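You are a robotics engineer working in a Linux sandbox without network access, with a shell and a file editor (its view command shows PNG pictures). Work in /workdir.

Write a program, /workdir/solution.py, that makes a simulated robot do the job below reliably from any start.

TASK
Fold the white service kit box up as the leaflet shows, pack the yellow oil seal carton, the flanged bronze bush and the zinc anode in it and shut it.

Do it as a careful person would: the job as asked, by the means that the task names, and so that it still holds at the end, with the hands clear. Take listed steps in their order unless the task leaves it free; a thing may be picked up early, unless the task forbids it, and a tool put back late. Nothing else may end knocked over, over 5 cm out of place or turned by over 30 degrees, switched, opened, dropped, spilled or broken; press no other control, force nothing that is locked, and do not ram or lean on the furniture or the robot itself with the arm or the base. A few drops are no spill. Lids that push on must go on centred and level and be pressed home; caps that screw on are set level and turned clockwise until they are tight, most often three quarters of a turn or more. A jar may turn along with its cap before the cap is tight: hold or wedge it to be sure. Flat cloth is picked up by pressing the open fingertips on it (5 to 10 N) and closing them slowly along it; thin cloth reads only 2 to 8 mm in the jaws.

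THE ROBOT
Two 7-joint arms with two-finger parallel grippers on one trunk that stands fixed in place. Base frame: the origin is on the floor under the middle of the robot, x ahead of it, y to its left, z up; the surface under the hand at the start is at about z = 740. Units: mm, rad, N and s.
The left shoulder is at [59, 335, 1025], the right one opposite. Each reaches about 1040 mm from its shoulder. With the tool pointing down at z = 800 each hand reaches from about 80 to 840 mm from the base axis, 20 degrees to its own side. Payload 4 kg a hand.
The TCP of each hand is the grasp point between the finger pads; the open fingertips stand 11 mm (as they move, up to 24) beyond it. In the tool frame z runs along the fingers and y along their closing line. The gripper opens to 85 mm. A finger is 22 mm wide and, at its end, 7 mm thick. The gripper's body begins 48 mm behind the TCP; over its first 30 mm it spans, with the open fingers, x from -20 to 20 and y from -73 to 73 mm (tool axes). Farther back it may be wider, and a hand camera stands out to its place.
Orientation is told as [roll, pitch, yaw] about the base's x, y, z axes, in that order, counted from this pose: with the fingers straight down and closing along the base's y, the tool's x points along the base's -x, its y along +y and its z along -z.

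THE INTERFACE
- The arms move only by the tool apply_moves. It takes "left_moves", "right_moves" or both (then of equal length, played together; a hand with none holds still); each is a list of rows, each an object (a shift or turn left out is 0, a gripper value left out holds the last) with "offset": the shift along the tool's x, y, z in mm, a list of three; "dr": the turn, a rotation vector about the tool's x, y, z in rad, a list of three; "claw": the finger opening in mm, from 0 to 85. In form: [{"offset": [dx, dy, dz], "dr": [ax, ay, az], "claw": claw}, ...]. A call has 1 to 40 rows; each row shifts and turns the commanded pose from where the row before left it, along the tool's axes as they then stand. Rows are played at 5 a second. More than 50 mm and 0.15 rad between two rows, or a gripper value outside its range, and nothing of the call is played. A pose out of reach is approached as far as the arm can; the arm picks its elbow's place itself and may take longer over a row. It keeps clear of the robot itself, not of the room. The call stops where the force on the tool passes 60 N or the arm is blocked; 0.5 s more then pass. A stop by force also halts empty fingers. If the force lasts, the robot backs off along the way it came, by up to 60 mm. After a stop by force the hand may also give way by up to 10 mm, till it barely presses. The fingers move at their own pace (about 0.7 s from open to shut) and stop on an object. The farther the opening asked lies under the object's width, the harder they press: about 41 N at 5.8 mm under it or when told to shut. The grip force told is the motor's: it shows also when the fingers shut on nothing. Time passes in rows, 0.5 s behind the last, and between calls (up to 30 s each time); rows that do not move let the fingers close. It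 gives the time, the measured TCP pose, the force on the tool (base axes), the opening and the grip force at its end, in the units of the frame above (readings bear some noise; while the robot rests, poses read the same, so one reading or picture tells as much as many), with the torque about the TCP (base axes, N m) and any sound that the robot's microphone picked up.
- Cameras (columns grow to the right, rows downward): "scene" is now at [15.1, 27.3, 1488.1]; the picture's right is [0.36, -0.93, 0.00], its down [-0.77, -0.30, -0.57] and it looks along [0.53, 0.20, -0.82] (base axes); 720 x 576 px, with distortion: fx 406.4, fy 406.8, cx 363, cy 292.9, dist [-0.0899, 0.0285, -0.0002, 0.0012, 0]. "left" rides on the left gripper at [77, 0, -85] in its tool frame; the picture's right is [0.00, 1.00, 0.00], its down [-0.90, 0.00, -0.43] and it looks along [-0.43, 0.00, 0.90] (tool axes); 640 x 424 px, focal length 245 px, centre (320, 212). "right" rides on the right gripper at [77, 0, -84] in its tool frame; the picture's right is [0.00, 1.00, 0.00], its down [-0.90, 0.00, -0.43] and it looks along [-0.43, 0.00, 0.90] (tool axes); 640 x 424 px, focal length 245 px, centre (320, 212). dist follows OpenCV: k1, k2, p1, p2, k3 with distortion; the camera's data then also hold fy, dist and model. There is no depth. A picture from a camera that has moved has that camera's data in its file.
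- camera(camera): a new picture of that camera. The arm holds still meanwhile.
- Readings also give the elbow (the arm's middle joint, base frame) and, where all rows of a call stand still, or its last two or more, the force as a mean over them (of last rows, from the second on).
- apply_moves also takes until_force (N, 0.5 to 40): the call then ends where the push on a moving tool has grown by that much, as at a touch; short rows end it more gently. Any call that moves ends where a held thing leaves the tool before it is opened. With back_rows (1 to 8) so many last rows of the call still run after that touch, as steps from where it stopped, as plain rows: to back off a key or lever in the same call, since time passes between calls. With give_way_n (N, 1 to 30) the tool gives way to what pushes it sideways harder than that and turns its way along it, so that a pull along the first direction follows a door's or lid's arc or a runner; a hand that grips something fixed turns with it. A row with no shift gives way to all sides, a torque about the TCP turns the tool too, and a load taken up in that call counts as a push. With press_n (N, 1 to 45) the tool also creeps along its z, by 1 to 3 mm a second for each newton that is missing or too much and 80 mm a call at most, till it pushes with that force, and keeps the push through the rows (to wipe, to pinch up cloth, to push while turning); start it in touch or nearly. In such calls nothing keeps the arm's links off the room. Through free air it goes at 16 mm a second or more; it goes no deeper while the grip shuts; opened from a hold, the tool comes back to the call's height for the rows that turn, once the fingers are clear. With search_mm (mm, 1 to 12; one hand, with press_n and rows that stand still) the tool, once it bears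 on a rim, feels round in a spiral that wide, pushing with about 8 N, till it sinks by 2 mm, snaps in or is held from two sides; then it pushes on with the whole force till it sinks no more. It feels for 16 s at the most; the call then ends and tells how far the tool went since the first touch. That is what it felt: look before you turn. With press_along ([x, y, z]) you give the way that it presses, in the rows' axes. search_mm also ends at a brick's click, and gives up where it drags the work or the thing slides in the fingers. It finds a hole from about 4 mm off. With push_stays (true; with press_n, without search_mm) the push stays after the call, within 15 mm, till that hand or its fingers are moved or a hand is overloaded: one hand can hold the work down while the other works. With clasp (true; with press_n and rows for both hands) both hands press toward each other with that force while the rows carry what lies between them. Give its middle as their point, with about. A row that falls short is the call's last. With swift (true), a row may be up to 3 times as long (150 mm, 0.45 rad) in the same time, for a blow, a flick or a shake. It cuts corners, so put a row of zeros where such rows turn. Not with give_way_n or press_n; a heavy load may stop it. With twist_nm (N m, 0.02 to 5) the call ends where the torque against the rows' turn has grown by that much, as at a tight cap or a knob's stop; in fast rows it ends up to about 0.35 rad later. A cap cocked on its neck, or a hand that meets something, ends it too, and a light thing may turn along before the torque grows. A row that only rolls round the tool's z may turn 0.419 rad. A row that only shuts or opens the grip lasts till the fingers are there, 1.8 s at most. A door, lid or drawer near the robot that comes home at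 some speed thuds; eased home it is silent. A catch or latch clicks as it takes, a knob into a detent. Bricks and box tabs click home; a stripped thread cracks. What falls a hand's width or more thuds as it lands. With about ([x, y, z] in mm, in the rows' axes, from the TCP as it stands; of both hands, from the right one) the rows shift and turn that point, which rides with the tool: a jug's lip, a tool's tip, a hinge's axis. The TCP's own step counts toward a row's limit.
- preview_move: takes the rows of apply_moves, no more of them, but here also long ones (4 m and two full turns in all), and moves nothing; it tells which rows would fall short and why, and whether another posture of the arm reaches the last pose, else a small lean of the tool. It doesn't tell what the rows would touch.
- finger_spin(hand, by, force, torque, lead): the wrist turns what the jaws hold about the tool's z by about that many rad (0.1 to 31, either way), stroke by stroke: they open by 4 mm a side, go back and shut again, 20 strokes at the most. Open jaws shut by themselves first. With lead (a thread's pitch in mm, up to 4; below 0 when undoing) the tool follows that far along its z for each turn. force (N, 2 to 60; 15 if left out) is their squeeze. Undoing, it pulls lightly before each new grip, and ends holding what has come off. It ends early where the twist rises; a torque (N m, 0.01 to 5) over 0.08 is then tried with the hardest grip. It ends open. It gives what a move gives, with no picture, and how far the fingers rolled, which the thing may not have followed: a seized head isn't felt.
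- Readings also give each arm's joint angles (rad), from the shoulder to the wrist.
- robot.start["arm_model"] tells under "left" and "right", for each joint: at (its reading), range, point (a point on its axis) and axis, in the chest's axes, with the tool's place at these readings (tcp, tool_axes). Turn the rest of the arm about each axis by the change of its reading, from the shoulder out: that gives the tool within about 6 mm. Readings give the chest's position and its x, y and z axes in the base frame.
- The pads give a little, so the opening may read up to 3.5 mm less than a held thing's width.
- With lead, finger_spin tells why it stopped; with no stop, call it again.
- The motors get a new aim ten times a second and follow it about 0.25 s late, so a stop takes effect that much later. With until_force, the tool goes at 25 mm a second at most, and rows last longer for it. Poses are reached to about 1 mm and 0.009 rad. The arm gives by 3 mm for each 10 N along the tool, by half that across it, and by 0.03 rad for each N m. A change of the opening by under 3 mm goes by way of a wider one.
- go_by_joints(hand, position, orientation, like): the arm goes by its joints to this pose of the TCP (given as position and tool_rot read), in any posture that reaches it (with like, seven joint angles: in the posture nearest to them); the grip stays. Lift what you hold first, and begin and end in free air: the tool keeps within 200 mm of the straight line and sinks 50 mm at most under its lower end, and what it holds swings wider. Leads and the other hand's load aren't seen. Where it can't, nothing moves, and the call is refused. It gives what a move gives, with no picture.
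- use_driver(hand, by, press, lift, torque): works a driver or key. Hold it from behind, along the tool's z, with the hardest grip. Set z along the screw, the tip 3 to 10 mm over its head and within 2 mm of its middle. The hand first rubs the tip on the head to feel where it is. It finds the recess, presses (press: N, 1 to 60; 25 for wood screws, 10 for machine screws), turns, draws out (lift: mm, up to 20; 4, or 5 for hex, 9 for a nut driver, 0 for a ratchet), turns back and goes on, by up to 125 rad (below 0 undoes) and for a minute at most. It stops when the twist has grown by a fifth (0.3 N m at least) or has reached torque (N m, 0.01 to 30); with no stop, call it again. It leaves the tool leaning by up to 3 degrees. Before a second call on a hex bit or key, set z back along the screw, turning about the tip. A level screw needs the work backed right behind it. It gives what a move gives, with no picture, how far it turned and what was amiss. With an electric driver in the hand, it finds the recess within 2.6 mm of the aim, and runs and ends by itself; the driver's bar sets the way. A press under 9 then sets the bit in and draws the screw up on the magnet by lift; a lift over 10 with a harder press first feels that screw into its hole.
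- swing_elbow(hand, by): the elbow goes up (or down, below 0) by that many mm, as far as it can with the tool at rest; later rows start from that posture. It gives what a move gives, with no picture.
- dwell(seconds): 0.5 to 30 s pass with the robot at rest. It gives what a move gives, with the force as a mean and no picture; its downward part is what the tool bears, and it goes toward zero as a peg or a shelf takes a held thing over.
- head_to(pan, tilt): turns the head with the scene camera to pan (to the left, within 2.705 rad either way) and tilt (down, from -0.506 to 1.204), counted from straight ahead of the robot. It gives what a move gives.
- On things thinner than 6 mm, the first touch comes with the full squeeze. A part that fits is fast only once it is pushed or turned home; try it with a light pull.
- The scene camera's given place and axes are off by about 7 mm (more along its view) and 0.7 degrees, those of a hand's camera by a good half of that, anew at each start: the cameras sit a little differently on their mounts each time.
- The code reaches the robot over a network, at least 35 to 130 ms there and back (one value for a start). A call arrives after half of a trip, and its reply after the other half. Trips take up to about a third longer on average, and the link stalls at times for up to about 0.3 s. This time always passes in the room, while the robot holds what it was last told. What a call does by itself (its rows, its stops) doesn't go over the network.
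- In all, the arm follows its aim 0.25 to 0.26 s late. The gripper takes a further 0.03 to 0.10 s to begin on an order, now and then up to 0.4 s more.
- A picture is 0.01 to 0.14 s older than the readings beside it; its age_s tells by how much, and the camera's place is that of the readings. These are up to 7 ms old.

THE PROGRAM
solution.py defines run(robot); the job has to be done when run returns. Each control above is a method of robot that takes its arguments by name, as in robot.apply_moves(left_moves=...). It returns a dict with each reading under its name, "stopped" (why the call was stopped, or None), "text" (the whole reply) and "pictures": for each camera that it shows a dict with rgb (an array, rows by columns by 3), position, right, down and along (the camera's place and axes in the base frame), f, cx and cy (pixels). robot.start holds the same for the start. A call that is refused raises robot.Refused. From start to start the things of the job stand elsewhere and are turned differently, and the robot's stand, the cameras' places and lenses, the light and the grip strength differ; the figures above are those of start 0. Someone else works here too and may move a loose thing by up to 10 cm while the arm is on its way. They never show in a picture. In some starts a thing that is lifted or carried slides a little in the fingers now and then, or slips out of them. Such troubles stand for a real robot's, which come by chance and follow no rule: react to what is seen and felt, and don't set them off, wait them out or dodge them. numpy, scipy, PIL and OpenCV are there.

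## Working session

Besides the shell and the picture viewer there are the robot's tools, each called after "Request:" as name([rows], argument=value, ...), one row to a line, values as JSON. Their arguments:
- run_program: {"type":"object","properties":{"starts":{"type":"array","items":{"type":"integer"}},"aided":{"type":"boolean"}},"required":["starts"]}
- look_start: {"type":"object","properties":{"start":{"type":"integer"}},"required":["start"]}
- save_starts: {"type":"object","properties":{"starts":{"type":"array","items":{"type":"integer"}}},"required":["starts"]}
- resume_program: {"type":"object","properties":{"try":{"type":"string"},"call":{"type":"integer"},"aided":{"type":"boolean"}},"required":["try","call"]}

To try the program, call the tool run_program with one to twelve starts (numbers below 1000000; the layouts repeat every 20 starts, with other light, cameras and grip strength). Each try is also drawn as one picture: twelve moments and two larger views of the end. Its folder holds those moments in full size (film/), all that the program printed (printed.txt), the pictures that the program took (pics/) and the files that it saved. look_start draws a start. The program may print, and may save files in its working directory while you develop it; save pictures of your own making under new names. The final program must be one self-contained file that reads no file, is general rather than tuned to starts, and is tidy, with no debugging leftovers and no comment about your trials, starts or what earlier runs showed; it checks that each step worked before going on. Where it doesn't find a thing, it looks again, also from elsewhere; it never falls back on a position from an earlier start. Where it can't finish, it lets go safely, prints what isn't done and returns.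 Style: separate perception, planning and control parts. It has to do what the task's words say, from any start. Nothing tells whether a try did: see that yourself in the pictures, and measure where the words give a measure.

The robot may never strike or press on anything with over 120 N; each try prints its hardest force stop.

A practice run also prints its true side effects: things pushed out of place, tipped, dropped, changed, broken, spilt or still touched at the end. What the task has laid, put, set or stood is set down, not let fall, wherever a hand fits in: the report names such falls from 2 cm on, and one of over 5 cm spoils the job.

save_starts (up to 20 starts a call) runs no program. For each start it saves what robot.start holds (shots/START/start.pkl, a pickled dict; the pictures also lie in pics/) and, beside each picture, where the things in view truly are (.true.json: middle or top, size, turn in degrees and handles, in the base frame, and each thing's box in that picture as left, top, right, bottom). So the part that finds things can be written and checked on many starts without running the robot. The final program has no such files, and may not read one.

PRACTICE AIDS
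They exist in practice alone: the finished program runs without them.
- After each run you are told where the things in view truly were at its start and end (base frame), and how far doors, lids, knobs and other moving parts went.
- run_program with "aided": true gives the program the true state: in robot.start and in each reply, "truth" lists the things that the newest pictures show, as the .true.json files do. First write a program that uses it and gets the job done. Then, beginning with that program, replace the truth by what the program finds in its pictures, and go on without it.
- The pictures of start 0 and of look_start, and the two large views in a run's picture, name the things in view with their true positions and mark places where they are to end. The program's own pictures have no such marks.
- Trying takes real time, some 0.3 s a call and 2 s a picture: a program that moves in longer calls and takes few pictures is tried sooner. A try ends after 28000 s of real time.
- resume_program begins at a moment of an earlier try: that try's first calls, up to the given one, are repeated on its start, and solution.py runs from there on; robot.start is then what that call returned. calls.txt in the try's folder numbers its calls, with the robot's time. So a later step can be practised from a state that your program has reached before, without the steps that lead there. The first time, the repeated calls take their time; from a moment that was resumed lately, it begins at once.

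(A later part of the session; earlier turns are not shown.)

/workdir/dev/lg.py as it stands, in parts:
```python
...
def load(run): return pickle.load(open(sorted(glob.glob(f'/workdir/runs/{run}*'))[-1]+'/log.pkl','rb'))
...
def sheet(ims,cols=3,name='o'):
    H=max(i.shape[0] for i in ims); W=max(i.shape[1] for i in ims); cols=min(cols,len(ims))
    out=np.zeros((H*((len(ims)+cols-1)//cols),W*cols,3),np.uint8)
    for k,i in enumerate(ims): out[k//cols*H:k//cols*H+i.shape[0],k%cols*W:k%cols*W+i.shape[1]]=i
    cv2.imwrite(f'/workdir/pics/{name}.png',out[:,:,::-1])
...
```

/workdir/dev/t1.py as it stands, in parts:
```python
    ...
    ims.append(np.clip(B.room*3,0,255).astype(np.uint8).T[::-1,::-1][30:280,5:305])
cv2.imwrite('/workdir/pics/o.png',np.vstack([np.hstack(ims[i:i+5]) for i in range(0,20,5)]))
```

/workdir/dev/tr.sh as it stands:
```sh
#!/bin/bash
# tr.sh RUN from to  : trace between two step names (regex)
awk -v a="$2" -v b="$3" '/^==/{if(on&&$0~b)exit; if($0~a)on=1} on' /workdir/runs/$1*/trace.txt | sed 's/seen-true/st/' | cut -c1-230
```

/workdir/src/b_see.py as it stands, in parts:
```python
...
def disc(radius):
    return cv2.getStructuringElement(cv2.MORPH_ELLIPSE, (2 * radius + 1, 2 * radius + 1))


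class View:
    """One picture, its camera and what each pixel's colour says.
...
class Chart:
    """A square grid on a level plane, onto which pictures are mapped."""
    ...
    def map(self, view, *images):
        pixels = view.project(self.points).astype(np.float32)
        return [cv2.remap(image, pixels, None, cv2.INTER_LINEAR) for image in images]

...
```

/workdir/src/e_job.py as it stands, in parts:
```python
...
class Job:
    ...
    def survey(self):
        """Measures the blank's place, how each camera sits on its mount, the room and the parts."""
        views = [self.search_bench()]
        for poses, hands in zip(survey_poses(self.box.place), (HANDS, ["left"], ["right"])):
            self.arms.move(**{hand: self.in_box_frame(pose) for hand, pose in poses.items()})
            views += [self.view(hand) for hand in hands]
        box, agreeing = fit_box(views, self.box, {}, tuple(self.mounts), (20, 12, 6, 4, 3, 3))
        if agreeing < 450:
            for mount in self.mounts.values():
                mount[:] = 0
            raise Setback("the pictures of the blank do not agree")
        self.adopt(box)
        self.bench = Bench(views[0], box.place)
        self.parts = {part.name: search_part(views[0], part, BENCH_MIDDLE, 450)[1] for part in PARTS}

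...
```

```bash
cd /workdir; dev/tr.sh 048_start10 "right wing" "zzz"
```

```text
== fold in the right wing
180 362s travel:1413 |l [172 43 73] e[0 -1 1] P[-1 1 0] w0 |r [176 -150 71] e[-1 -1 -1] P[0 0 0] w0 
   st 450 [-0.2  0.2 -0.7]   
184 365s bear_down:1425 |l [174 45 12] e[2 0 0] P[1 0 -1] w0 
185 366s bear_down:1427 |l [171 46 2] e[6 0 18] P[3 -1 -32] w0 
186 367s bear_down:1427 |l [171 46 2] e[9 3 21] P[-2 -3 -36] w0 
   st 393 [-0.4 -0.3 -0.6]   
190 371s lift_edge:1522 |r [177 -145 13] e[0 1 1] P[1 1 0] w0 
191 374s wedge:1517 |r [177 -136 0] e[4 -10 0] P[-4 12 -3] w0 
192 377s lift_edge:1526 |r [177 -126 22] e[5 -13 3] P[-1 15 -9] w0 RW=41
193 378s lift_edge:1528 |r [177 -151 34] e[0 -1 0] P[0 1 0] w0 RW=16
194 380s fold:1540 |r [177 -151 4] e[0 -1 0] P[0 0 0] w0 
195 384s fold:1541 |r [175 -82 11] e[0 0 1] P[0 0 0] w0 
196 391s fold:1542 |l [171 46 2] e[9 3 21] P[-2 -2 -36] w0 |r [175 -82 11] e[0 0 0] P[1 0 1] w0 
197 393s fold:1543 |r [176 -150 71] e[-1 0 -1] P[0 0 0] w0 
   st 379 [-0.5 -0.1 -0.6]  RW=18/16 
!! Try 1 to fold in the right wing: the right wing stands at only 18 degrees.
201 400s withdraw:1456 |l [169 45 220] e[-2 -1 0] P[0 1 1] w0 |r [176 -150 220] e[0 1 0] P[0 0 0] w0 
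202 403s withdraw:1458 |l [-17 239 287] e[-187 189 68] P[0 -1 0] w0 |r [175 -150 220] e[0 0 0] P[0 0 -1] w0 
203 407s withdraw:1458 |l [-16 240 286] e[1 1 -1] P[0 1 0] w0 |r [14 -668 292] e[-162 -519 72] P[-21 -35 -4] w0 the right forearm leant on something, up to 11 N 
204 410s withdraw:1459 |l [23 139 201] e[0 0 1] P[1 0 0] w85 |r [27 -382 185] e[-1 -41 -15] P[0 0 0] w85 the right forearm leant on something, up to 7 N 
   st 543 [-0.7  0.6 -0.6]  RW=15/16 
== fold in the right wing
208 417s travel:1413 |l [170 46 73] e[-2 1 1] P[0 0 0] w0 |r [176 -151 73] e[-1 -1 1] P[0 1 0] w0 
   st 420 [-0.6  0.3 -0.6]   
212 420s bear_down:1425 |l [170 43 14] e[-2 -2 2] P[1 0 -1] w0 
213 422s bear_down:1427 |l [172 46 2] e[7 0 18] P[1 -1 -31] w0 
214 422s bear_down:1427 |l [172 46 2] e[9 3 21] P[1 -5 -37] w0 
   st 385 [-0.7 -0.1 -0.6]   
218 426s lift_edge:1522 |r [176 -145 12] e[-1 1 0] P[0 0 1] w0 
219 429s wedge:1517 |r [177 -142 1] e[4 -16 1] P[2 22 -6] w0 RW=18
220 432s lift_edge:1526 |r [175 -120 26] e[3 -4 1] P[-2 4 0] w0 RW=72
221 434s lift_edge:1528 |r [178 -151 36] e[1 -1 1] P[1 0 0] w0 RW=34
!! Try 2 to fold in the right wing: the right wing slipped off the fingers.
222 438s withdraw:1456 |l [173 46 218] e[0 0 -2] P[0 0 0] w0 |r [178 -152 219] e[0 -1 -1] P[0 0 0] w0 
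223 440s withdraw:1458 |l [-18 239 287] e[-190 188 69] P[-1 0 0] w0 |r [177 -152 220] e[-1 -1 1] P[0 -1 -1] w0 
224 444s withdraw:1458 |l [-17 240 287] e[1 1 -1] P[0 0 -1] w0 |r [14 -668 292] e[-165 -518 72] P[-20 -36 -7] w0 
225 445s withdraw:1459 |l [-17 239 292] e[-40 100 100] P[0 -1 1] w59 |r [11 -663 291] e[-17 -323 100] P[-2 -16 12] w54 stopped in row 1 (right hand): the arm was blocked (hand on something outside); the commanded pose is now the 
!! Try 3 to fold in the right wing: an arm was stopped: stopped in row 1 (right hand): the arm was blocked (hand on something outside); the commanded pose is now the measured one.
226 446s withdraw:1456 |l [-18 239 296] e[-1 0 -1] P[0 0 0] w75 |r [12 -661 295] e[1 2 0] P[-1 -4 -2] w71 
227 447s withdraw:1458 |l [-18 239 297] e[-1 0 0] P[0 0 0] w75 |r [12 -661 295] e[1 2 0] P[1 -3 -1] w71 
228 449s withdraw:1458 |l [-17 239 297] e[0 0 0] P[0 0 1] w75 |r [12 -661 297] e[0 2 2] P[0 -1 -1] w71 stopped (right hand): the arm was blocked (hand on something outside); the commanded pose is now the measured 
229 452s withdraw:1459 |l [24 140 200] e[0 1 0] P[0 0 0] w85 |r [33 -338 209] e[4 2 9] P[1 1 0] w85 
   st 635 [-0.9  0.6 -0.6]  RW=32/34 
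== fold in the right wing
233 458s travel:1413 |l [174 44 73] e[2 -1 1] P[0 1 0] w0 |r [177 -152 71] e[0 -2 -1] P[1 -1 0] w0 
   st 424 [-0.6  0.7 -0.5]   
237 461s bear_down:1425 |l [173 46 13] e[1 1 1] P[-1 1 0] w0 
238 463s bear_down:1427 |l [171 45 2] e[6 0 18] P[1 -1 -31] w0 
239 464s bear_down:1427 |l [171 46 2] e[8 3 21] P[0 -4 -37] w0 
   st 387 [-0.5 -0.4 -0.6]   
243 467s fold:1540 |r [175 -149 5] e[-2 1 1] P[0 -1 0] w0 
244 472s fold:1541 |r [177 -80 14] e[2 2 4] P[-1 1 -4] w0 RW=149
245 478s fold:1542 |l [171 47 2] e[8 3 21] P[0 -3 -37] w0 |r [177 -80 14] e[2 2 4] P[0 1 -3] w0 
246 481s fold:1543 |r [179 -149 71] e[2 1 -1] P[0 0 0] w0 RW=88
   st 394 [-0.6  0.2 -0.5]  RW=83/88 
!! Try 4 to fold in the right wing: the right wing stands at only 83 degrees.
250 489s withdraw:1456 |l [170 44 220] e[-1 -2 0] P[0 0 0] w0 |r [179 -149 220] e[0 0 0] P[-1 0 0] w0 
251 491s withdraw:1458 |l [-18 239 288] e[-188 189 68] P[1 1 1] w0 |r [178 -149 219] e[0 0 0] P[-1 0 0] w0 
252 496s withdraw:1458 |l [-17 239 288] e[1 0 0] P[0 0 0] w0 |r [12 -670 292] e[-167 -522 72] P[-1 -2 1] w0 stopped (right hand): the arm was blocked (hand on something outside); the commanded pose is now the measured 
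253 499s withdraw:1459 |l [24 140 199] e[0 1 -1] P[0 0 0] w85 |r [30 -337 208] e[3 4 8] P[1 0 1] w85 
!! Not done: fold in the right wing; fold in the left wing; fold in the flap; raise the lid; pack the oil seal carton; pack the bronze bush; pack the zinc anode; check the contents; shut the box.
```

```bash
cd /workdir; dev/tr.sh 048_start4 "right wing" "pack"; echo; dev/tr.sh 048_start4 "shut" "zzz"
```

```text
== fold in the right wing
179 351s travel:1413 |l [172 48 68] e[0 3 -4] P[0 1 0] w0 |r [175 -149 69] e[-2 1 -3] P[-1 0 0] w0 
   st 504 [-1.2 -0.3  0.2]   
183 354s bear_down:1425 |l [171 44 14] e[-1 -1 2] P[0 0 0] w0 
184 356s bear_down:1427 |l [172 44 2] e[7 -3 22] P[0 -2 -28] w0 
185 357s bear_down:1427 |l [172 44 2] e[10 -1 27] P[-1 -3 -37] w0 
   st 475 [-1.3 -0.5  0.2]   
189 360s lift_edge:1522 |r [180 -150 9] e[3 -4 -3] P[0 0 0] w0 
190 362s wedge:1517 |r [175 -135 0] e[1 -11 1] P[-2 15 0] w0 
191 366s lift_edge:1526 |r [171 -111 25] e[-2 1 4] P[1 0 0] w0 
192 367s lift_edge:1528 |r [178 -148 35] e[1 2 0] P[0 0 0] w0 
!! Try 1 to fold in the right wing: the right wing slipped off the fingers.
193 372s withdraw:1456 |l [173 42 222] e[1 -3 2] P[0 -1 0] w0 |r [178 -147 219] e[0 1 -1] P[0 0 0] w0 
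194 374s withdraw:1458 |l [-80 340 288] e[-252 292 67] P[0 -1 -1] w0 |r [178 -147 218] e[0 0 -1] P[0 1 1] w0 
195 378s withdraw:1458 |l [-80 340 287] e[0 0 0] P[0 0 0] w0 |r [-67 -620 287] e[-245 -473 68] P[-1 1 0] w0 
196 381s withdraw:1459 |l [-38 239 200] e[1 -1 0] P[0 1 1] w85 |r [-30 -239 202] e[2 1 2] P[-1 1 0] w85 
   st 759 [-1.3 -0.4  0.2]  RW=1/0 
== fold in the right wing
200 387s travel:1413 |l [173 47 73] e[1 2 1] P[1 -1 0] w0 |r [172 -152 71] e[-5 -2 -1] P[0 0 0] w0 
   st 505 [-1.3 -0.5  0.2]   
204 390s bear_down:1425 |l [171 45 11] e[-1 0 -1] P[-1 1 1] w0 
205 392s bear_down:1427 |l [172 45 2] e[8 -1 21] P[3 -2 -32] w0 
206 392s bear_down:1427 |l [172 46 2] e[11 1 25] P[1 -4 -37] w0 
   st 454 [-1.1 -0.5  0.3]   
210 395s lift_edge:1522 |r [179 -145 13] e[2 1 1] P[0 0 0] w0 
211 398s wedge:1517 |r [178 -136 0] e[5 -12 1] P[1 16 -3] w0 
212 401s lift_edge:1526 |r [178 -120 29] e[6 -6 8] P[0 11 -10] w0 RW=59
213 402s lift_edge:1528 |r [179 -145 36] e[2 4 1] P[0 0 0] w0 RW=26
214 404s fold:1540 |r [177 -151 2] e[0 -2 -2] P[0 0 -1] w0 
215 408s fold:1541 |r [175 -83 11] e[-1 -1 1] P[0 0 0] w0 
216 415s fold:1542 |l [172 45 2] e[11 1 25] P[1 -3 -35] w0 |r [175 -83 11] e[0 -1 0] P[0 1 0] w0 
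217 418s fold:1543 |r [177 -150 71] e[0 0 -1] P[0 0 1] w0 
   st 462 [-1.1  0.1  0.1]  RW=26/26 
!! Try 2 to fold in the right wing: the right wing stands at only 26 degrees.
221 424s withdraw:1456 |l [172 45 221] e[0 -1 1] P[-1 0 0] w0 |r [178 -149 220] e[0 0 0] P[0 0 1] w0 
222 427s withdraw:1458 |l [-81 340 287] e[-253 289 67] P[-1 1 1] w0 |r [178 -149 220] e[0 0 0] P[0 0 0] w0 
223 431s withdraw:1458 |l [-81 340 287] e[0 0 0] P[1 0 0] w0 |r [-67 -620 287] e[-245 -472 67] P[0 1 0] w0 
224 434s withdraw:1459 |l [-39 240 199] e[1 -1 -1] P[0 0 0] w85 |r [-36 -238 198] e[-4 1 -1] P[0 1 0] w85 
   st 787 [-1.1  0.3  0.1]  RW=25/26 
== fold in the right wing
228 440s travel:1413 |l [173 45 75] e[1 0 3] P[0 0 0] w0 |r [180 -152 73] e[3 -3 1] P[-2 0 -1] w0 
   st 489 [-0.9 -0.1  0.1]   
232 443s bear_down:1425 |l [171 45 12] e[-1 0 0] P[0 0 -1] w0 
233 444s bear_down:1427 |l [171 46 2] e[7 -1 22] P[4 -2 -33] w0 
234 445s bear_down:1427 |l [171 46 2] e[11 1 25] P[1 -2 -37] w0 
   st 458 [-0.8 -0.1  0.1]   
238 448s fold:1540 |r [178 -150 4] e[1 0 0] P[0 -1 0] w0 
239 453s fold:1541 |r [177 -80 13] e[2 1 3] P[0 2 -4] w0 RW=152
240 459s fold:1542 |l [171 46 2] e[11 1 25] P[0 -3 -37] w0 |r [177 -80 13] e[2 1 3] P[-1 1 -2] w0 
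241 462s fold:1543 |r [177 -149 72] e[0 1 0] P[0 0 0] w0 RW=90
   st 495 [-0.9 -0.3  0.1]  RW=90/90 
== fold in the left wing
245 466s let_go:1435 |l [170 47 17] e[-1 1 -1] P[0 0 0] w0 
246 467s let_go:1435 |l [171 46 72] e[0 0 0] P[0 0 0] w0 
247 469s travel:1413 |l [177 149 72] e[0 0 0] P[0 0 1] w0 |r [176 -45 73] e[4 0 1] P[0 0 -1] w0 
   st 557 [-1.4  0.4  0.2]   
251 472s bear_down:1425 |r [169 -43 10] e[-3 2 -2] P[0 1 -1] w0 
252 474s bear_down:1427 |r [173 -47 2] e[9 4 29] P[2 0 -30] w0 
253 474s bear_down:1427 |r [173 -47 2] e[13 1 34] P[0 1 -34] w0 
   st 484 [-1.2  0.5  0.2]   
257 477s lift_edge:1522 |l [177 147 12] e[0 1 0] P[1 0 0] w0 
258 480s wedge:1517 |l [177 137 0] e[1 13 2] P[2 -15 -5] w0 
259 483s lift_edge:1526 |l [177 122 27] e[3 11 6] P[0 -11 -9] w0 LW=54
260 485s lift_edge:1528 |l [177 150 33] e[0 0 -1] P[0 0 0] w0 LW=23
261 486s fold:1540 |l [176 150 4] e[-1 0 0] P[0 1 0] w0 
262 491s fold:1541 |l [178 81 14] e[2 0 3] P[0 -1 -3] w0 LW=150
263 497s fold:1542 |l [178 81 13] e[2 0 3] P[0 -1 -2] w0 |r [173 -47 2] e[13 1 34] P[-1 2 -34] w0 
264 500s fold:1543 |l [178 149 72] e[1 -1 0] P[1 0 0] w0 LW=89
   st 455 [-1.3 -0.   0.1]  LW=88/89 
== fold in the flap
268 505s let_go:1435 |r [174 -47 20] e[1 0 2] P[-1 0 0] w0 
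269 506s let_go:1435 |r [174 -50 73] e[1 -4 1] P[0 0 0] w0 
270 510s travel:1413 |l [284 15 72] e[1 0 0] P[0 0 1] w0 |r [165 -19 71] e[0 1 -1] P[0 0 -2] w0 
   st 515 [-1.   0.1  0.1]   
274 513s bear_down:1425 |r [165 -18 14] e[0 2 -1] P[0 0 1] w0 
275 515s bear_down:1427 |r [164 -19 7] e[7 7 33] P[5 3 -37] w0 
276 515s bear_down:1427 |r [164 -19 7] e[6 10 36] P[5 0 -39] w0 
   st 430 [-0.8 -0.1  0.3]   
280 518s lift_edge:1522 |l [279 15 13] e[-1 0 1] P[0 0 0] w0 
281 521s wedge:1517 |l [272 15 0] e[13 1 10] P[-19 1 -2] w0 
282 525s lift_edge:1526 |l [254 16 30] e[13 1 17] P[-15 0 -14] w0 flap=58 box(456,137,0)
283 526s lift_edge:1528 |l [283 14 34] e[0 -1 -1] P[0 -1 0] w0 flap=26
284 528s fold:1540 |l [283 13 4] e[0 -2 0] P[1 1 0] w0 
285 532s fold:1541 |l [231 14 25] e[3 0 1] P[-5 1 0] w0 flap=102
286 539s fold:1542 |l [231 14 25] e[2 0 1] P[-4 0 0] w0 |r [162 -19 7] e[5 10 36] P[6 0 -40] w0 
287 541s fold:1543 |l [216 111 85] e[1 1 0] P[0 0 0] w0 flap=60
   st 411 [-2.   0.3 -0.3]  flap=59/60 
== raise the lid
291 545s let_go:1435 |r [163 -18 22] e[-1 1 0] P[1 -1 0] w0 
292 546s let_go:1435 |r [165 -19 71] e[1 0 -1] P[0 1 0] w0 
293 556s travel:1412 |l [39 214 129] e[-1 -1 -1] P[0 0 0] w0 |r [39 -214 130] e[-1 1 0] P[1 -1 0] w0 
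294 558s travel:1413 |l [231 17 76] e[-1 -3 1] P[0 0 0] w45 |r [-20 -24 72] e[0 1 0] P[0 0 1] w0 
   st 339 [-0.2  0.6 -0.2]   
298 560s bear_down:1425 |r [-20 -26 16] e[0 -1 1] P[0 0 0] w0 
299 562s bear_down:1427 |r [-20 -25 5] e[3 5 14] P[-2 -1 -20] w0 
300 562s bear_down:1427 |r [-20 -25 5] e[2 6 17] P[0 0 -26] w0 
   st 331 [-0.2  0.8 -0.3]   
304 567s raise_lid:1650 |l [226 21 16] e[1 1 1] P[-1 -2 -3] w3 flap=90
305 572s raise_lid:1651 |l [87 21 172] e[2 1 0] P[-1 2 5] w3 BW=72 lid=9 flap=43 tilt1
306 577s raise_lid:1652 |l [86 21 172] e[1 1 0] P[0 1 5] w3 |r [-20 -25 5] e[2 6 17] P[0 0 -26] w0 
307 579s raise_lid:1653 |l [175 21 128] e[0 1 1] P[-2 1 -3] w3 BW=43 lid=3 flap=61
308 581s raise_lid:1654 |l [163 21 173] e[3 1 -3] P[0 0 0] w45 BW=35 lid=1
309 582s let_go:1435 |r [-21 -25 18] e[0 0 -1] P[0 0 0] w0 
310 583s let_go:1435 |r [-20 -26 72] e[1 -1 0] P[0 0 0] w0 
311 586s raise_lid:1656 |l [79 201 191] e[-1 2 1] P[0 0 0] w85 |r [-21 -216 109] e[-1 -1 -1] P[-1 0 0] w85 
   st 527 [-0.5  0.  -0.6]  BW=36/35 lid=0/1 flap=60/60 

== shut the box
359 653s shut:1776 |l [80 201 191] e[0 1 1] P[-1 0 0] w85 |r [-18 -213 110] e[2 2 0] P[0 0 1] w85 
   st 531 [-0.8 -0.  -0.6]  BW=36/35 lid=0/0 flap=60/60 
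363 661s bring_lid_over:1729 |l [168 14 215] e[-2 -1 0] P[1 0 0] w70 
364 665s bring_lid_over:1732 |r [-61 -73 72] e[0 -3 0] P[0 0 0] w0 
365 667s bring_lid_over:1733 |l [169 16 63] e[-1 1 0] P[-1 1 0] w70 |r [-60 -70 59] e[0 0 1] P[0 0 0] w0 BW=33 flap=66
366 668s bring_lid_over:1734 |r [-60 -72 46] e[2 1 7] P[-2 -1 -10] w0 
367 669s bring_lid_over:1734 |r [-60 -72 46] e[2 2 11] P[0 1 -16] w0 
368 674s bring_lid_over:1735 |l [-28 14 128] e[2 -1 0] P[-2 -1 0] w70 BW=91 lid=34 flap=60
369 676s bring_lid_over:1736 |r [-60 -72 60] e[1 0 -1] P[0 1 1] w0 
370 682s bring_lid_over:1736 |r [90 -149 112] e[0 1 2] P[1 1 0] w0 
371 684s bring_lid_over:1740 |l [-63 15 88] e[1 0 0] P[-1 0 -1] w70 lid=64 box(456,139,0)
   st 375 [-1.1 -0.9  0.1]   
375 688s tuck_flap:1747 |r [96 8 21] e[1 -2 -1] P[0 1 0] w0 
376 689s tuck_flap:1748 |r [80 10 20] e[2 0 -2] P[-1 0 0] w0 
377 691s tuck_flap:1749 |l [-51 15 89] e[1 0 0] P[-1 -1 0] w46 
378 695s tuck_flap:1751 |l [-30 16 58] e[1 1 0] P[0 1 0] w46 |r [77 9 21] e[-1 -1 -1] P[-2 0 0] w0 BW=88 lid=80 flap=94 box(454,139,0)
379 697s tuck_flap:1753 |l [-32 16 95] e[-1 1 -1] P[0 0 -1] w60 |r [103 10 21] e[0 1 -1] P[0 0 0] w0 BW=86 flap=91
380 700s tuck_flap:1754 |l [-39 0 99] e[-1 0 -1] P[0 -1 0] w0 |r [102 -199 122] e[2 1 2] P[0 0 -1] w0 
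   st 419 [-0.1 -0.3 -0.4]  BW=85/86 lid=81/80 
384 708s press_lid_home:1760 |l [-37 -1 66] e[1 -1 1] P[0 1 -2] w0 lid=83
385 709s press_lid_home:1762 |l [-38 1 44] e[0 1 -2] P[0 1 0] w0 lid=94 flap=86
386 714s press_lid_home:1767 |l [-38 1 44] e[0 1 -1] P[0 1 0] w0 |r [105 -198 122] e[1 1 1] P[0 -1 1] w0 
387 715s press_lid_home:1768 |l [-39 0 80] e[-1 0 0] P[0 0 -1] w0 
388 719s press_lid_home:1769 |l [80 200 192] e[0 0 2] P[0 -1 1] w85 |r [-19 -214 111] e[1 1 1] P[-1 -1 0] w85 
389 724s press_lid_home:1770 |l [80 201 192] e[0 0 1] P[0 0 -1] w85 |r [-19 -214 111] e[1 0 1] P[0 -1 -1] w85 
   st 506 [-0.1  0.4 -0.3]  BW=87/87 lid=91/94 
!! The box is folded, packed and shut.
```

```bash
cd /workdir; head -12 runs/048_start10/trace.txt | cut -c1-250; ls runs/048_start10 runs/048_start10/film; ls shots | head -30; ls shots/10/pics; python3 - <<'E'
exec(open('/workdir/dev/lg.py').read())
L=load('048_start10')
for e in L:
    if e['n'] in (1,2,3,202,203,204,224,225,226,228,229,252,253):
        print(e['n'],e['call'],e.get('right_position'),e.get('right_tool_rot'),e.get('right_joint angles'),e.get('right_elbow'),e.get('right_force'))
E
```

```text
== find the blank
1 10s step_aside:1404 |l [380 480 300] e[-120 55 -8] P[1 -1 -1] w85 |r [456 -58 231] e[0 0 0] P[0 0 0] w86 box(437,299,-21)
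2 16s step_aside:1404 |l [380 480 299] e[0 0 0] P[0 -1 0] w85 |r [409 -414 304] e[-47 -357 74] P[0 -7 -2] w84 the right forearm leant on something, up to 15 N stopped (right hand): the arm was blocked; the commanded pose is now the measured one 
3 17s overview:1343 |l [380 480 299] e[0 0 0] P[0 0 0] w85 |r [410 -414 305] e[1 3 2] P[-1 -7 -2] w84 
5 25s survey:1467 |l [48 6 169] e[0 0 -1] P[0 -1 0] w85 |r [141 -235 179] e[3 4 9] P[1 -1 -1] w85 
8 31s survey:1467 |l [87 -97 170] e[1 1 0] P[0 1 0] w85 |r [183 -360 168] e[0 0 -2] P[0 0 0] w85 
10 34s survey:1467 |l [3 126 169] e[0 -2 -1] P[0 1 0] w85 |r [101 -135 170] e[1 1 0] P[-1 0 0] w85 
   part oil seal carton scene {} 0.26 [ 1.5 -1.  -3. ]
   part bronze bush scene {} 0.17 [3.  4.5 6. ]
   part zinc anode scene {} 0.44 [-5.  -3.5 -1. ]
12 43s slide:1485 |l [-1 157 72] e[-1 0 0] P[1 1 0] w0 |r [0 -157 72] e[0 0 0] P[0 1 -1] w0 
   st 230 [ 0.4 -0.3 -0.1]   
runs/048_start10:
calls.txt
film
film.png
log.pkl
pics
printed.txt
solution.py
trace.txt

runs/048_start10/film:
00_0s.png
01_43s.png
02_74s.png
03_109s.png
04_155s.png
05_206s.png
06_285s.png
07_348s.png
08_391s.png
09_417s.png
10_459s.png
11_499s.png
0
1
10
11
12
13
14
15
16
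17
18
19
2
3
4
5
6
7
8
9
000_left.json
000_left.png
000_left.true.json
000_right.json
000_right.png
000_right.true.json
000_scene.json
000_scene.png
000_scene.true.json
1 go_by_joints [456.2, -57.9, 981.7] [0.0, -0.002, 0.0] [0.36, 0.49, -0.377, 1.463, 0.187, 1.223, 2.381] [247.0, -266.8, 1395.0] [-0.1, 0.4, 0.2]
2 go_by_joints [409.0, -414.7, 1055.9] [-0.049, 0.037, -3.009] [-0.405, 0.124, -0.127, 1.698, -0.047, 1.307, 0.426] [104.1, -355.8, 1442.8] [-0.3, 6.9, 2.4]
3 head_to [409.7, -414.5, 1056.7] [-0.06, 0.044, -3.016] [-0.412, 0.124, -0.124, 1.696, -0.059, 1.307, 0.431] [104.1, -355.8, 1442.8] [0.6, 7.1, 1.9]
202 go_by_joints [569.3, 89.4, 984.4] [-0.002, 0.002, 3.131] [0.702, 0.963, 0.065, 0.511, -0.054, 1.663, -0.681] [328.9, -112.1, 1263.2] [-0.4, -0.2, 0.6]
203 go_by_joints [402.8, -427.9, 1056.0] [-0.035, 0.019, -3.107] [-0.452, 0.124, -0.148, 1.698, -0.023, 1.314, 0.346] [106.7, -358.2, 1441.5] [21.0, 35.2, 4.5]
204 apply_moves [418.6, -140.5, 936.4] [0.019, 0.04, 1.539] [0.871, 0.394, 0.506, 1.787, -0.183, 1.047, -1.901] [174.5, -206.2, 1412.6] [0.3, -0.1, -0.5]
224 go_by_joints [402.0, -428.1, 1056.0] [-0.033, 0.019, -3.112] [-0.44, 0.12, -0.134, 1.7, -0.024, 1.314, 0.342] [102.6, -355.3, 1445.6] [20.2, 35.8, 6.8]
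225 apply_moves [399.9, -422.8, 1051.1] [-0.007, 0.002, -3.096] [-0.415, 0.122, -0.155, 1.716, 0.01, 1.306, 0.302] [103.1, -356.9, 1445.1] [1.9, 15.9, -12.3]
226 apply_moves [400.5, -420.9, 1050.8] [-0.026, 0.021, -3.112] [-0.426, 0.113, -0.15, 1.726, -0.016, 1.29, 0.311] [104.1, -355.5, 1443.3] [0.6, 3.7, 1.8]
228 go_by_joints [400.3, -420.5, 1052.8] [-0.025, 0.014, -3.128] [-0.412, 0.115, -0.14, 1.717, -0.012, 1.304, 0.291] [101.5, -352.1, 1440.7] [0.4, 1.3, 0.6]
229 apply_moves [424.2, -98.2, 960.1] [-0.011, -0.028, 1.564] [0.817, 0.365, 0.363, 1.717, -0.168, 1.063, -1.974] [167.9, -219.9, 1417.3] [-0.7, -0.7, -0.4]
252 go_by_joints [400.6, -429.6, 1056.5] [-0.009, 0.014, -3.108] [-0.417, 0.117, -0.133, 1.702, 0.003, 1.314, 0.318] [100.1, -356.3, 1444.5] [0.6, 1.7, -0.9]
253 apply_moves [422.6, -96.2, 959.0] [-0.007, -0.019, 1.559] [0.86, 0.375, 0.412, 1.714, -0.183, 1.072, -1.97] [165.5, -217.4, 1415.9] [-0.5, 0.2, -0.6]
```

```bash
cd /workdir; grep -h "leant\|blocked" runs/04[0-8]*/trace.txt | cut -c1-260 | head -30; ls runs/*.png runs/048_start10/*.png 2>/dev/null | tail
```

```text
2 16s step_aside:1404 |l [380 480 299] e[0 0 0] P[0 -1 0] w85 |r [409 -414 304] e[-47 -357 74] P[0 -7 -2] w84 the right forearm leant on something, up to 15 N stopped (right hand): the arm was blocked; the commanded pose is now the measured one 
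203 407s withdraw:1458 |l [-16 240 286] e[1 1 -1] P[0 1 0] w0 |r [14 -668 292] e[-162 -519 72] P[-21 -35 -4] w0 the right forearm leant on something, up to 11 N 
204 410s withdraw:1459 |l [23 139 201] e[0 0 1] P[1 0 0] w85 |r [27 -382 185] e[-1 -41 -15] P[0 0 0] w85 the right forearm leant on something, up to 7 N 
225 445s withdraw:1459 |l [-17 239 292] e[-40 100 100] P[0 -1 1] w59 |r [11 -663 291] e[-17 -323 100] P[-2 -16 12] w54 stopped in row 1 (right hand): the arm was blocked (hand on something outside); the commanded pose is now the 
!! Try 3 to fold in the right wing: an arm was stopped: stopped in row 1 (right hand): the arm was blocked (hand on something outside); the commanded pose is now the measured one.
228 449s withdraw:1458 |l [-17 239 297] e[0 0 0] P[0 0 1] w75 |r [12 -661 297] e[0 2 2] P[0 -1 -1] w71 stopped (right hand): the arm was blocked (hand on something outside); the commanded pose is now the measured 
252 496s withdraw:1458 |l [-17 239 288] e[1 0 0] P[0 0 0] w0 |r [12 -670 292] e[-167 -522 72] P[-1 -2 1] w0 stopped (right hand): the arm was blocked (hand on something outside); the commanded pose is now the measured 
runs/048_start10/film.png
```

```bash
cd /workdir; python3 - <<'E'
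import cv2,numpy as np
ims=[]
for k in range(20):
    im=cv2.imread(f'shots/{k}/pics/000_scene.png'); im=cv2.resize(im,None,fx=.5,fy=.5,interpolation=cv2.INTER_AREA); cv2.putText(im,str(k),(5,20),0,.7,(0,255,255),2); ims.append(im)
out=np.vstack([np.hstack(ims[i:i+5]) for i in range(0,20,5)])
cv2.imwrite('pics/o.png',out)
print(out.shape)
E
python3 -c "
import cv2
print(cv2.imread('/workdir/runs/048_start10/film/01_43s.png').shape)"
```

```text
(1152, 1800, 3)
(400, 640, 3)
```

View /workdir/pics/o.png

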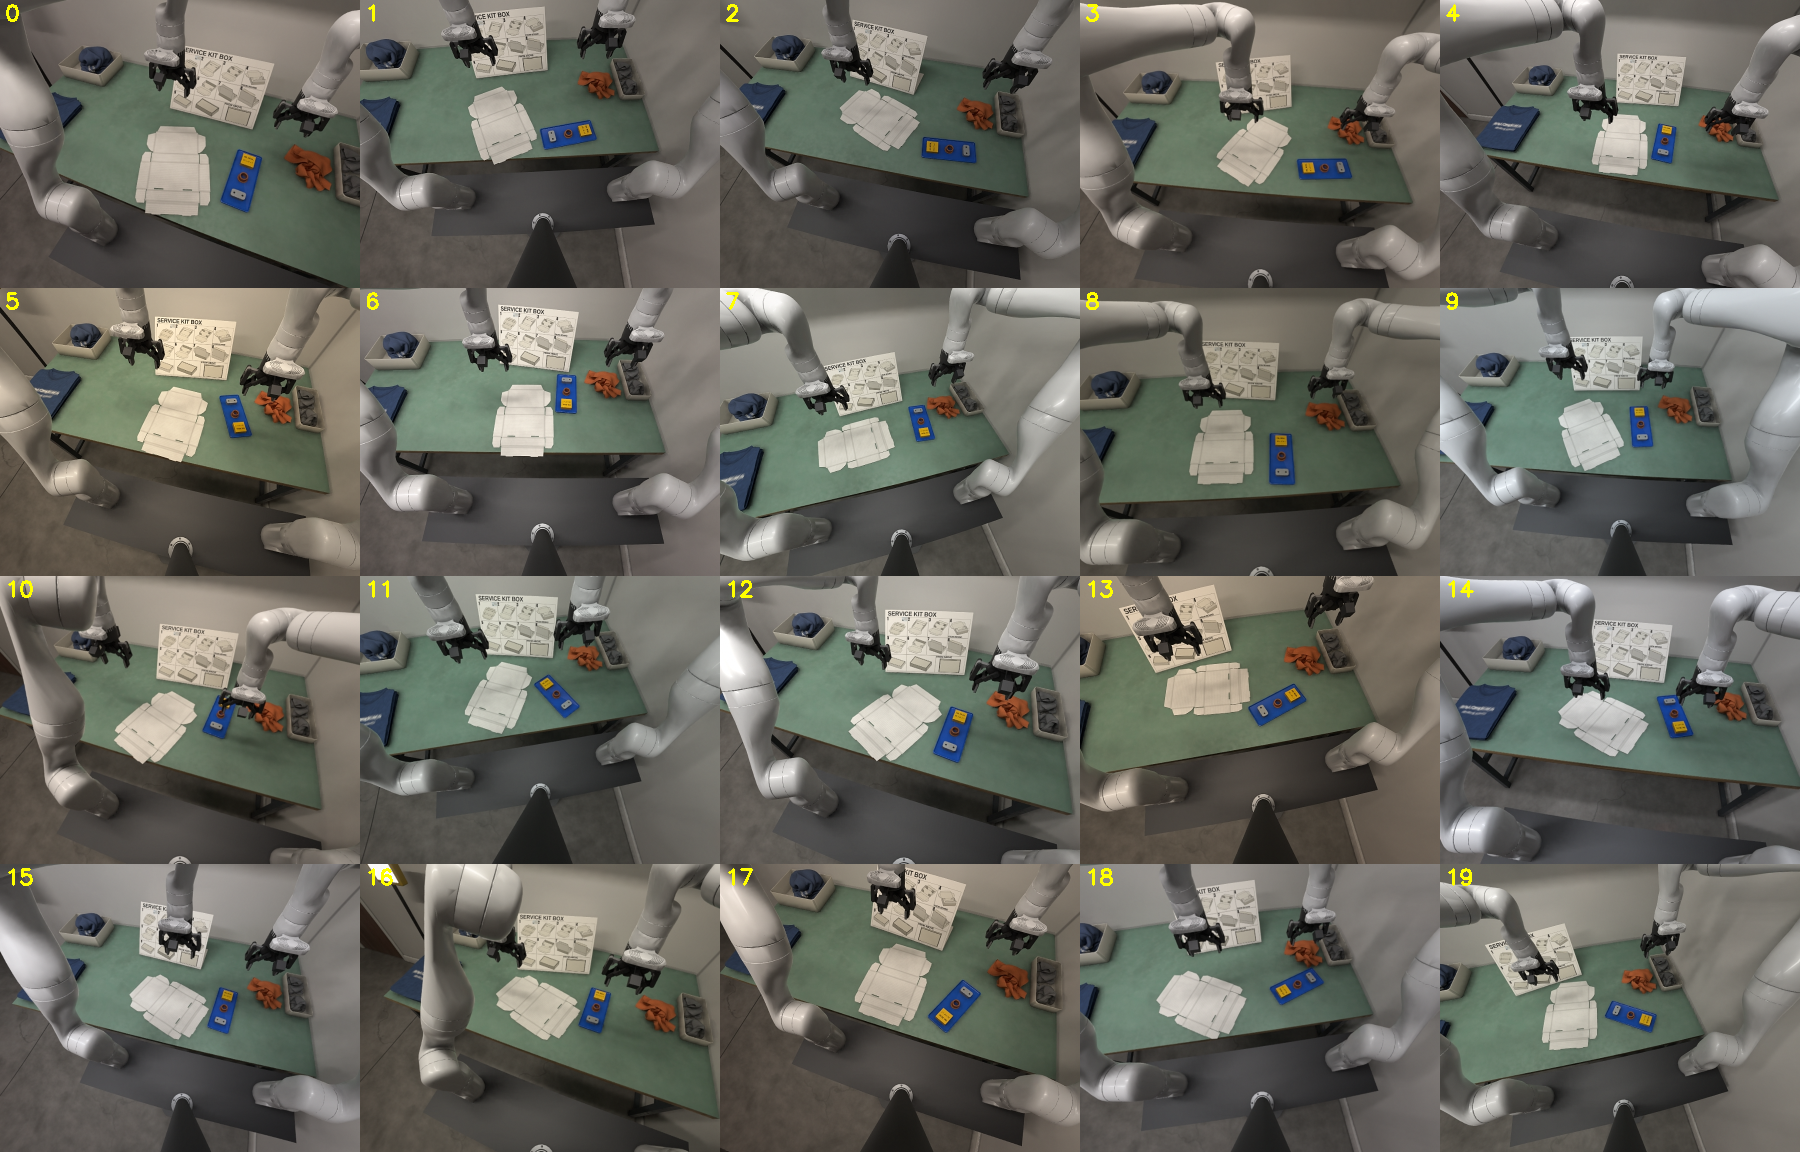

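View /workdir/runs/048_start10/film.png

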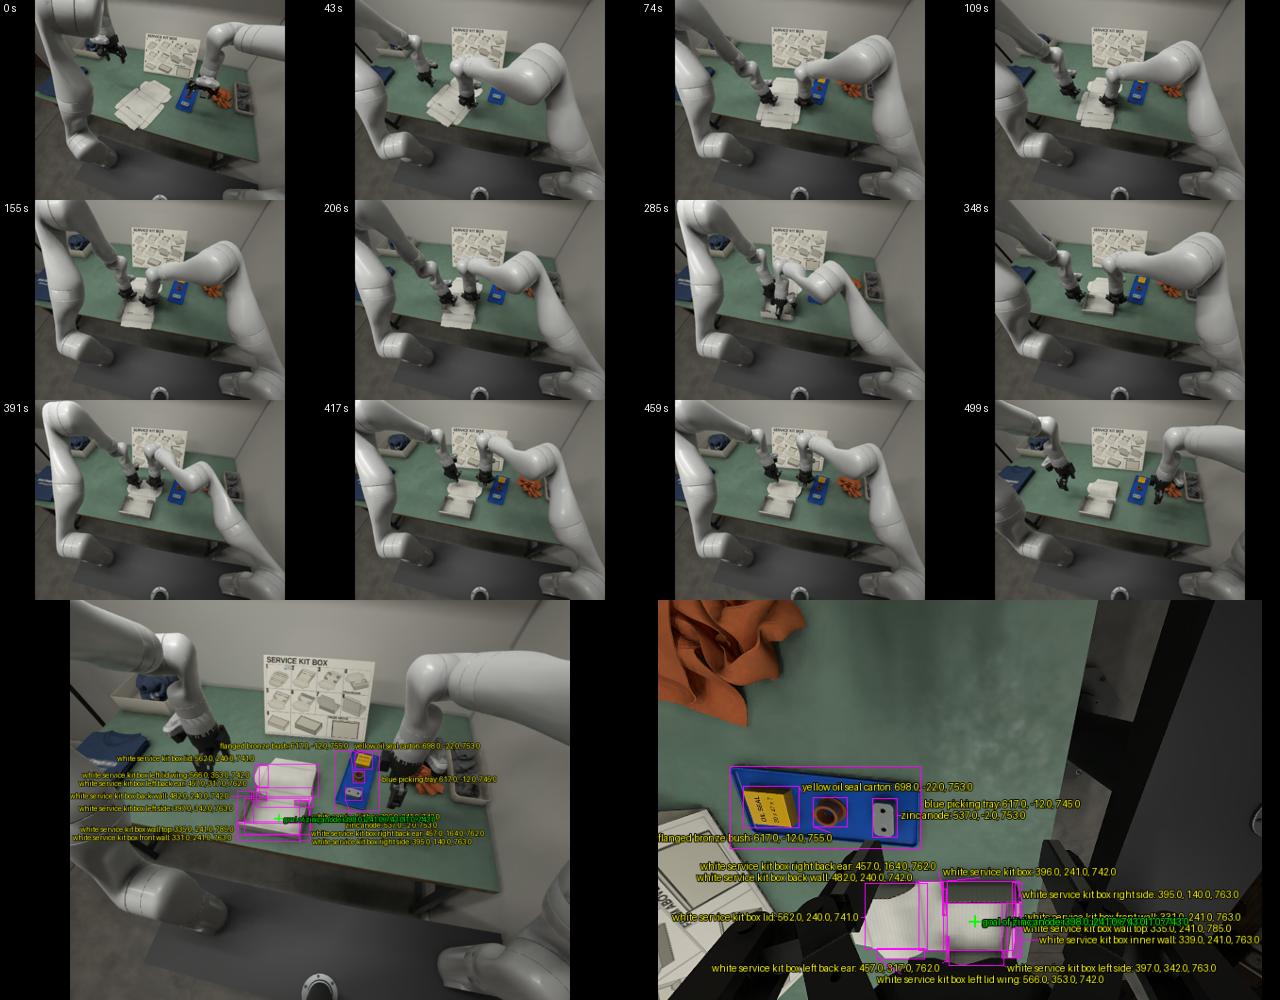

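```bash
cd /workdir; cat > dev/t7.py <<'E'
exec(open('/workdir/dev/lg.py').read())
ims=[]
for k in range(20):
    s=pickle.load(open(f'shots/{k}/start.pkl','rb'))
    v=View('scene',s['pictures']['scene'],np.zeros(6),np.zeros((0,4)))
    c=Chart(500,100,900,5.0)
    rgb,b=c.map(v,v.rgb,v.bench)
    m=cv2.morphologyEx((b>0.5).astype(np.uint8),cv2.MORPH_OPEN,disc(2))
    n,lab,st,_=cv2.connectedComponentsWithStats(m); big=1+np.argmax(st[1:,4]); P=c.points[lab==big]
    print(k,'bench x',P[:,0].min(),P[:,0].max(),'y',P[:,1].min(),P[:,1].max(),'right hand',s['right_position'],'elbow',s['right_elbow'], 'left',s['left_position'])
    im=np.ascontiguousarray(rgb.astype(np.uint8).transpose(1,0,2)[::-1,::-1])
    for y in (-500,0): cv2.line(im,(int(c.count-1-(y-c.corner[1])/5),0),(int(c.count-1-(y-c.corner[1])/5),400),(255,0,0),1)
    cv2.putText(im,str(k),(5,20),0,.7,(255,255,0),2); ims.append(im[40:290])
sheet(ims,5)
E
python3 dev/t7.py; python3 - <<'E'
exec(open('/workdir/dev/lg.py').read())
import os
for r in sorted(glob.glob('/workdir/runs/04[7-8]*')):
    L=load(os.path.basename(r)); E=[(e['right_elbow'][1],e['right_position'][1],e['n'],e['where'][-1:]) for e in L if 'right_elbow' in e]
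    print(os.path.basename(r),sorted(E)[:2],'left elbow max',max(e['left_elbow'][1] for e in L if 'left_elbow' in e))
E
```

```text
0 bench x 180.0 985.0 y -575.0 1000.0 right hand [519.3, -159.0, 997.1] elbow [281.1, -352.2, 1384.1] left [489.3, 236.3, 1051.9]
1 bench x 225.0 1060.0 y -590.0 1000.0 right hand [498.3, -216.5, 1055.6] elbow [250.6, -404.8, 1394.5] left [506.3, 198.4, 1036.5]
2 bench x 240.0 1060.0 y -510.0 1000.0 right hand [487.7, -240.2, 1072.4] elbow [241.0, -439.4, 1388.5] left [469.6, 273.6, 1023.5]
3 bench x 285.0 1080.0 y -650.0 995.0 right hand [485.4, -331.9, 992.1] elbow [216.9, -476.9, 1385.8] left [447.5, 105.0, 1042.0]
4 bench x 375.0 1170.0 y -665.0 195.0 right hand [470.4, -272.3, 1050.5] elbow [241.8, -485.9, 1373.7] left [427.3, 170.1, 1077.7]
5 bench x 290.0 1110.0 y -565.0 1000.0 right hand [438.0, -139.7, 1062.9] elbow [201.2, -342.9, 1418.6] left [477.9, 258.8, 1071.7]
6 bench x 280.0 1075.0 y -100.0 1000.0 right hand [513.3, -282.3, 1041.6] elbow [250.0, -449.1, 1381.0] left [510.7, 185.2, 1017.6]
7 bench x 175.0 990.0 y -675.0 980.0 right hand [478.4, -322.6, 1054.3] elbow [215.0, -493.5, 1379.0] left [435.8, 146.7, 1055.1]
8 bench x 230.0 1025.0 y -615.0 1000.0 right hand [554.3, -292.9, 973.6] elbow [302.4, -473.3, 1336.2] left [516.2, 170.0, 986.9]
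9 bench x 180.0 1000.0 y -530.0 1000.0 right hand [532.7, -107.8, 974.5] elbow [300.7, -299.6, 1371.4] left [490.4, 234.8, 1045.8]
10 bench x 280.0 1085.0 y -465.0 1000.0 right hand [456.2, -57.9, 981.7] elbow [247.0, -266.8, 1395.0] left [500.7, 425.0, 1058.7]
11 bench x 240.0 1065.0 y -630.0 1000.0 right hand [414.3, -199.4, 1074.2] elbow [188.9, -416.7, 1414.4] left [430.6, 161.2, 1063.4]
12 bench x 290.0 1095.0 y -535.0 1000.0 right hand [447.3, -106.5, 1063.5] elbow [205.2, -299.0, 1420.0] left [545.0, 310.6, 978.6]
13 bench x 175.0 985.0 y -595.0 860.0 right hand [456.0, -295.4, 1078.4] elbow [207.7, -491.3, 1386.7] left [429.4, 164.5, 1059.0]
14 bench x 370.0 1180.0 y -675.0 975.0 right hand [514.4, -175.3, 1012.7] elbow [274.4, -373.1, 1381.8] left [510.6, 186.2, 1005.9]
15 bench x 180.0 995.0 y -585.0 1000.0 right hand [427.8, -168.8, 1069.7] elbow [180.7, -359.8, 1429.1] left [441.7, 128.4, 1060.1]
16 bench x 270.0 1065.0 y -580.0 955.0 right hand [453.9, -73.0, 1080.8] elbow [211.2, -271.6, 1413.8] left [491.7, 342.1, 1021.4]
17 bench x 180.0 965.0 y -570.0 1000.0 right hand [510.7, -186.3, 994.4] elbow [273.6, -372.5, 1384.3] left [501.9, 207.8, 1038.7]
18 bench x 240.0 1060.0 y -590.0 940.0 right hand [483.1, -248.6, 986.8] elbow [232.0, -415.7, 1401.2] left [445.0, 115.9, 1034.8]
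19 bench x 175.0 990.0 y -495.0 980.0 right hand [477.3, -260.3, 1040.2] elbow [212.1, -422.0, 1405.6] left [495.3, 223.2, 978.2]
047_start15 [(-460.2, -111.4, 292, ['raise_lid:1631']), (-387.2, -122.2, 298, ['pack:1667'])] left elbow max 497.6
047_start16 [(-373.5, -23.3, 332, ['raise_lid:1631']), (-361.4, -479.8, 191, ['withdraw:1439'])] left elbow max 443.4
047_start2 [(-441.8, -240.2, 1, ['step_aside:1385']), (-417.0, -100.8, 265, ['raise_lid:1631'])] left elbow max 424.3
047_start4 [(-485.9, -272.3, 1, ['step_aside:1385']), (-366.6, -480.1, 2, ['step_aside:1385'])] left elbow max 380.4
048_start10 [(-358.2, -427.9, 203, ['withdraw:1458']), (-356.9, -422.8, 225, ['withdraw:1459'])] left elbow max 437.8
048_start13 [(-491.3, -295.4, 1, ['step_aside:1404']), (-424.0, -79.5, 362, ['shut:1776'])] left elbow max 422.3
048_start17 [(-428.6, -94.4, 266, ['raise_lid:1656']), (-398.6, -77.8, 328, ['shut:1776'])] left elbow max 384.5
048_start4 [(-485.9, -272.3, 1, ['step_aside:1404']), (-410.6, -82.4, 311, ['raise_lid:1656'])] left elbow max 383.9
```

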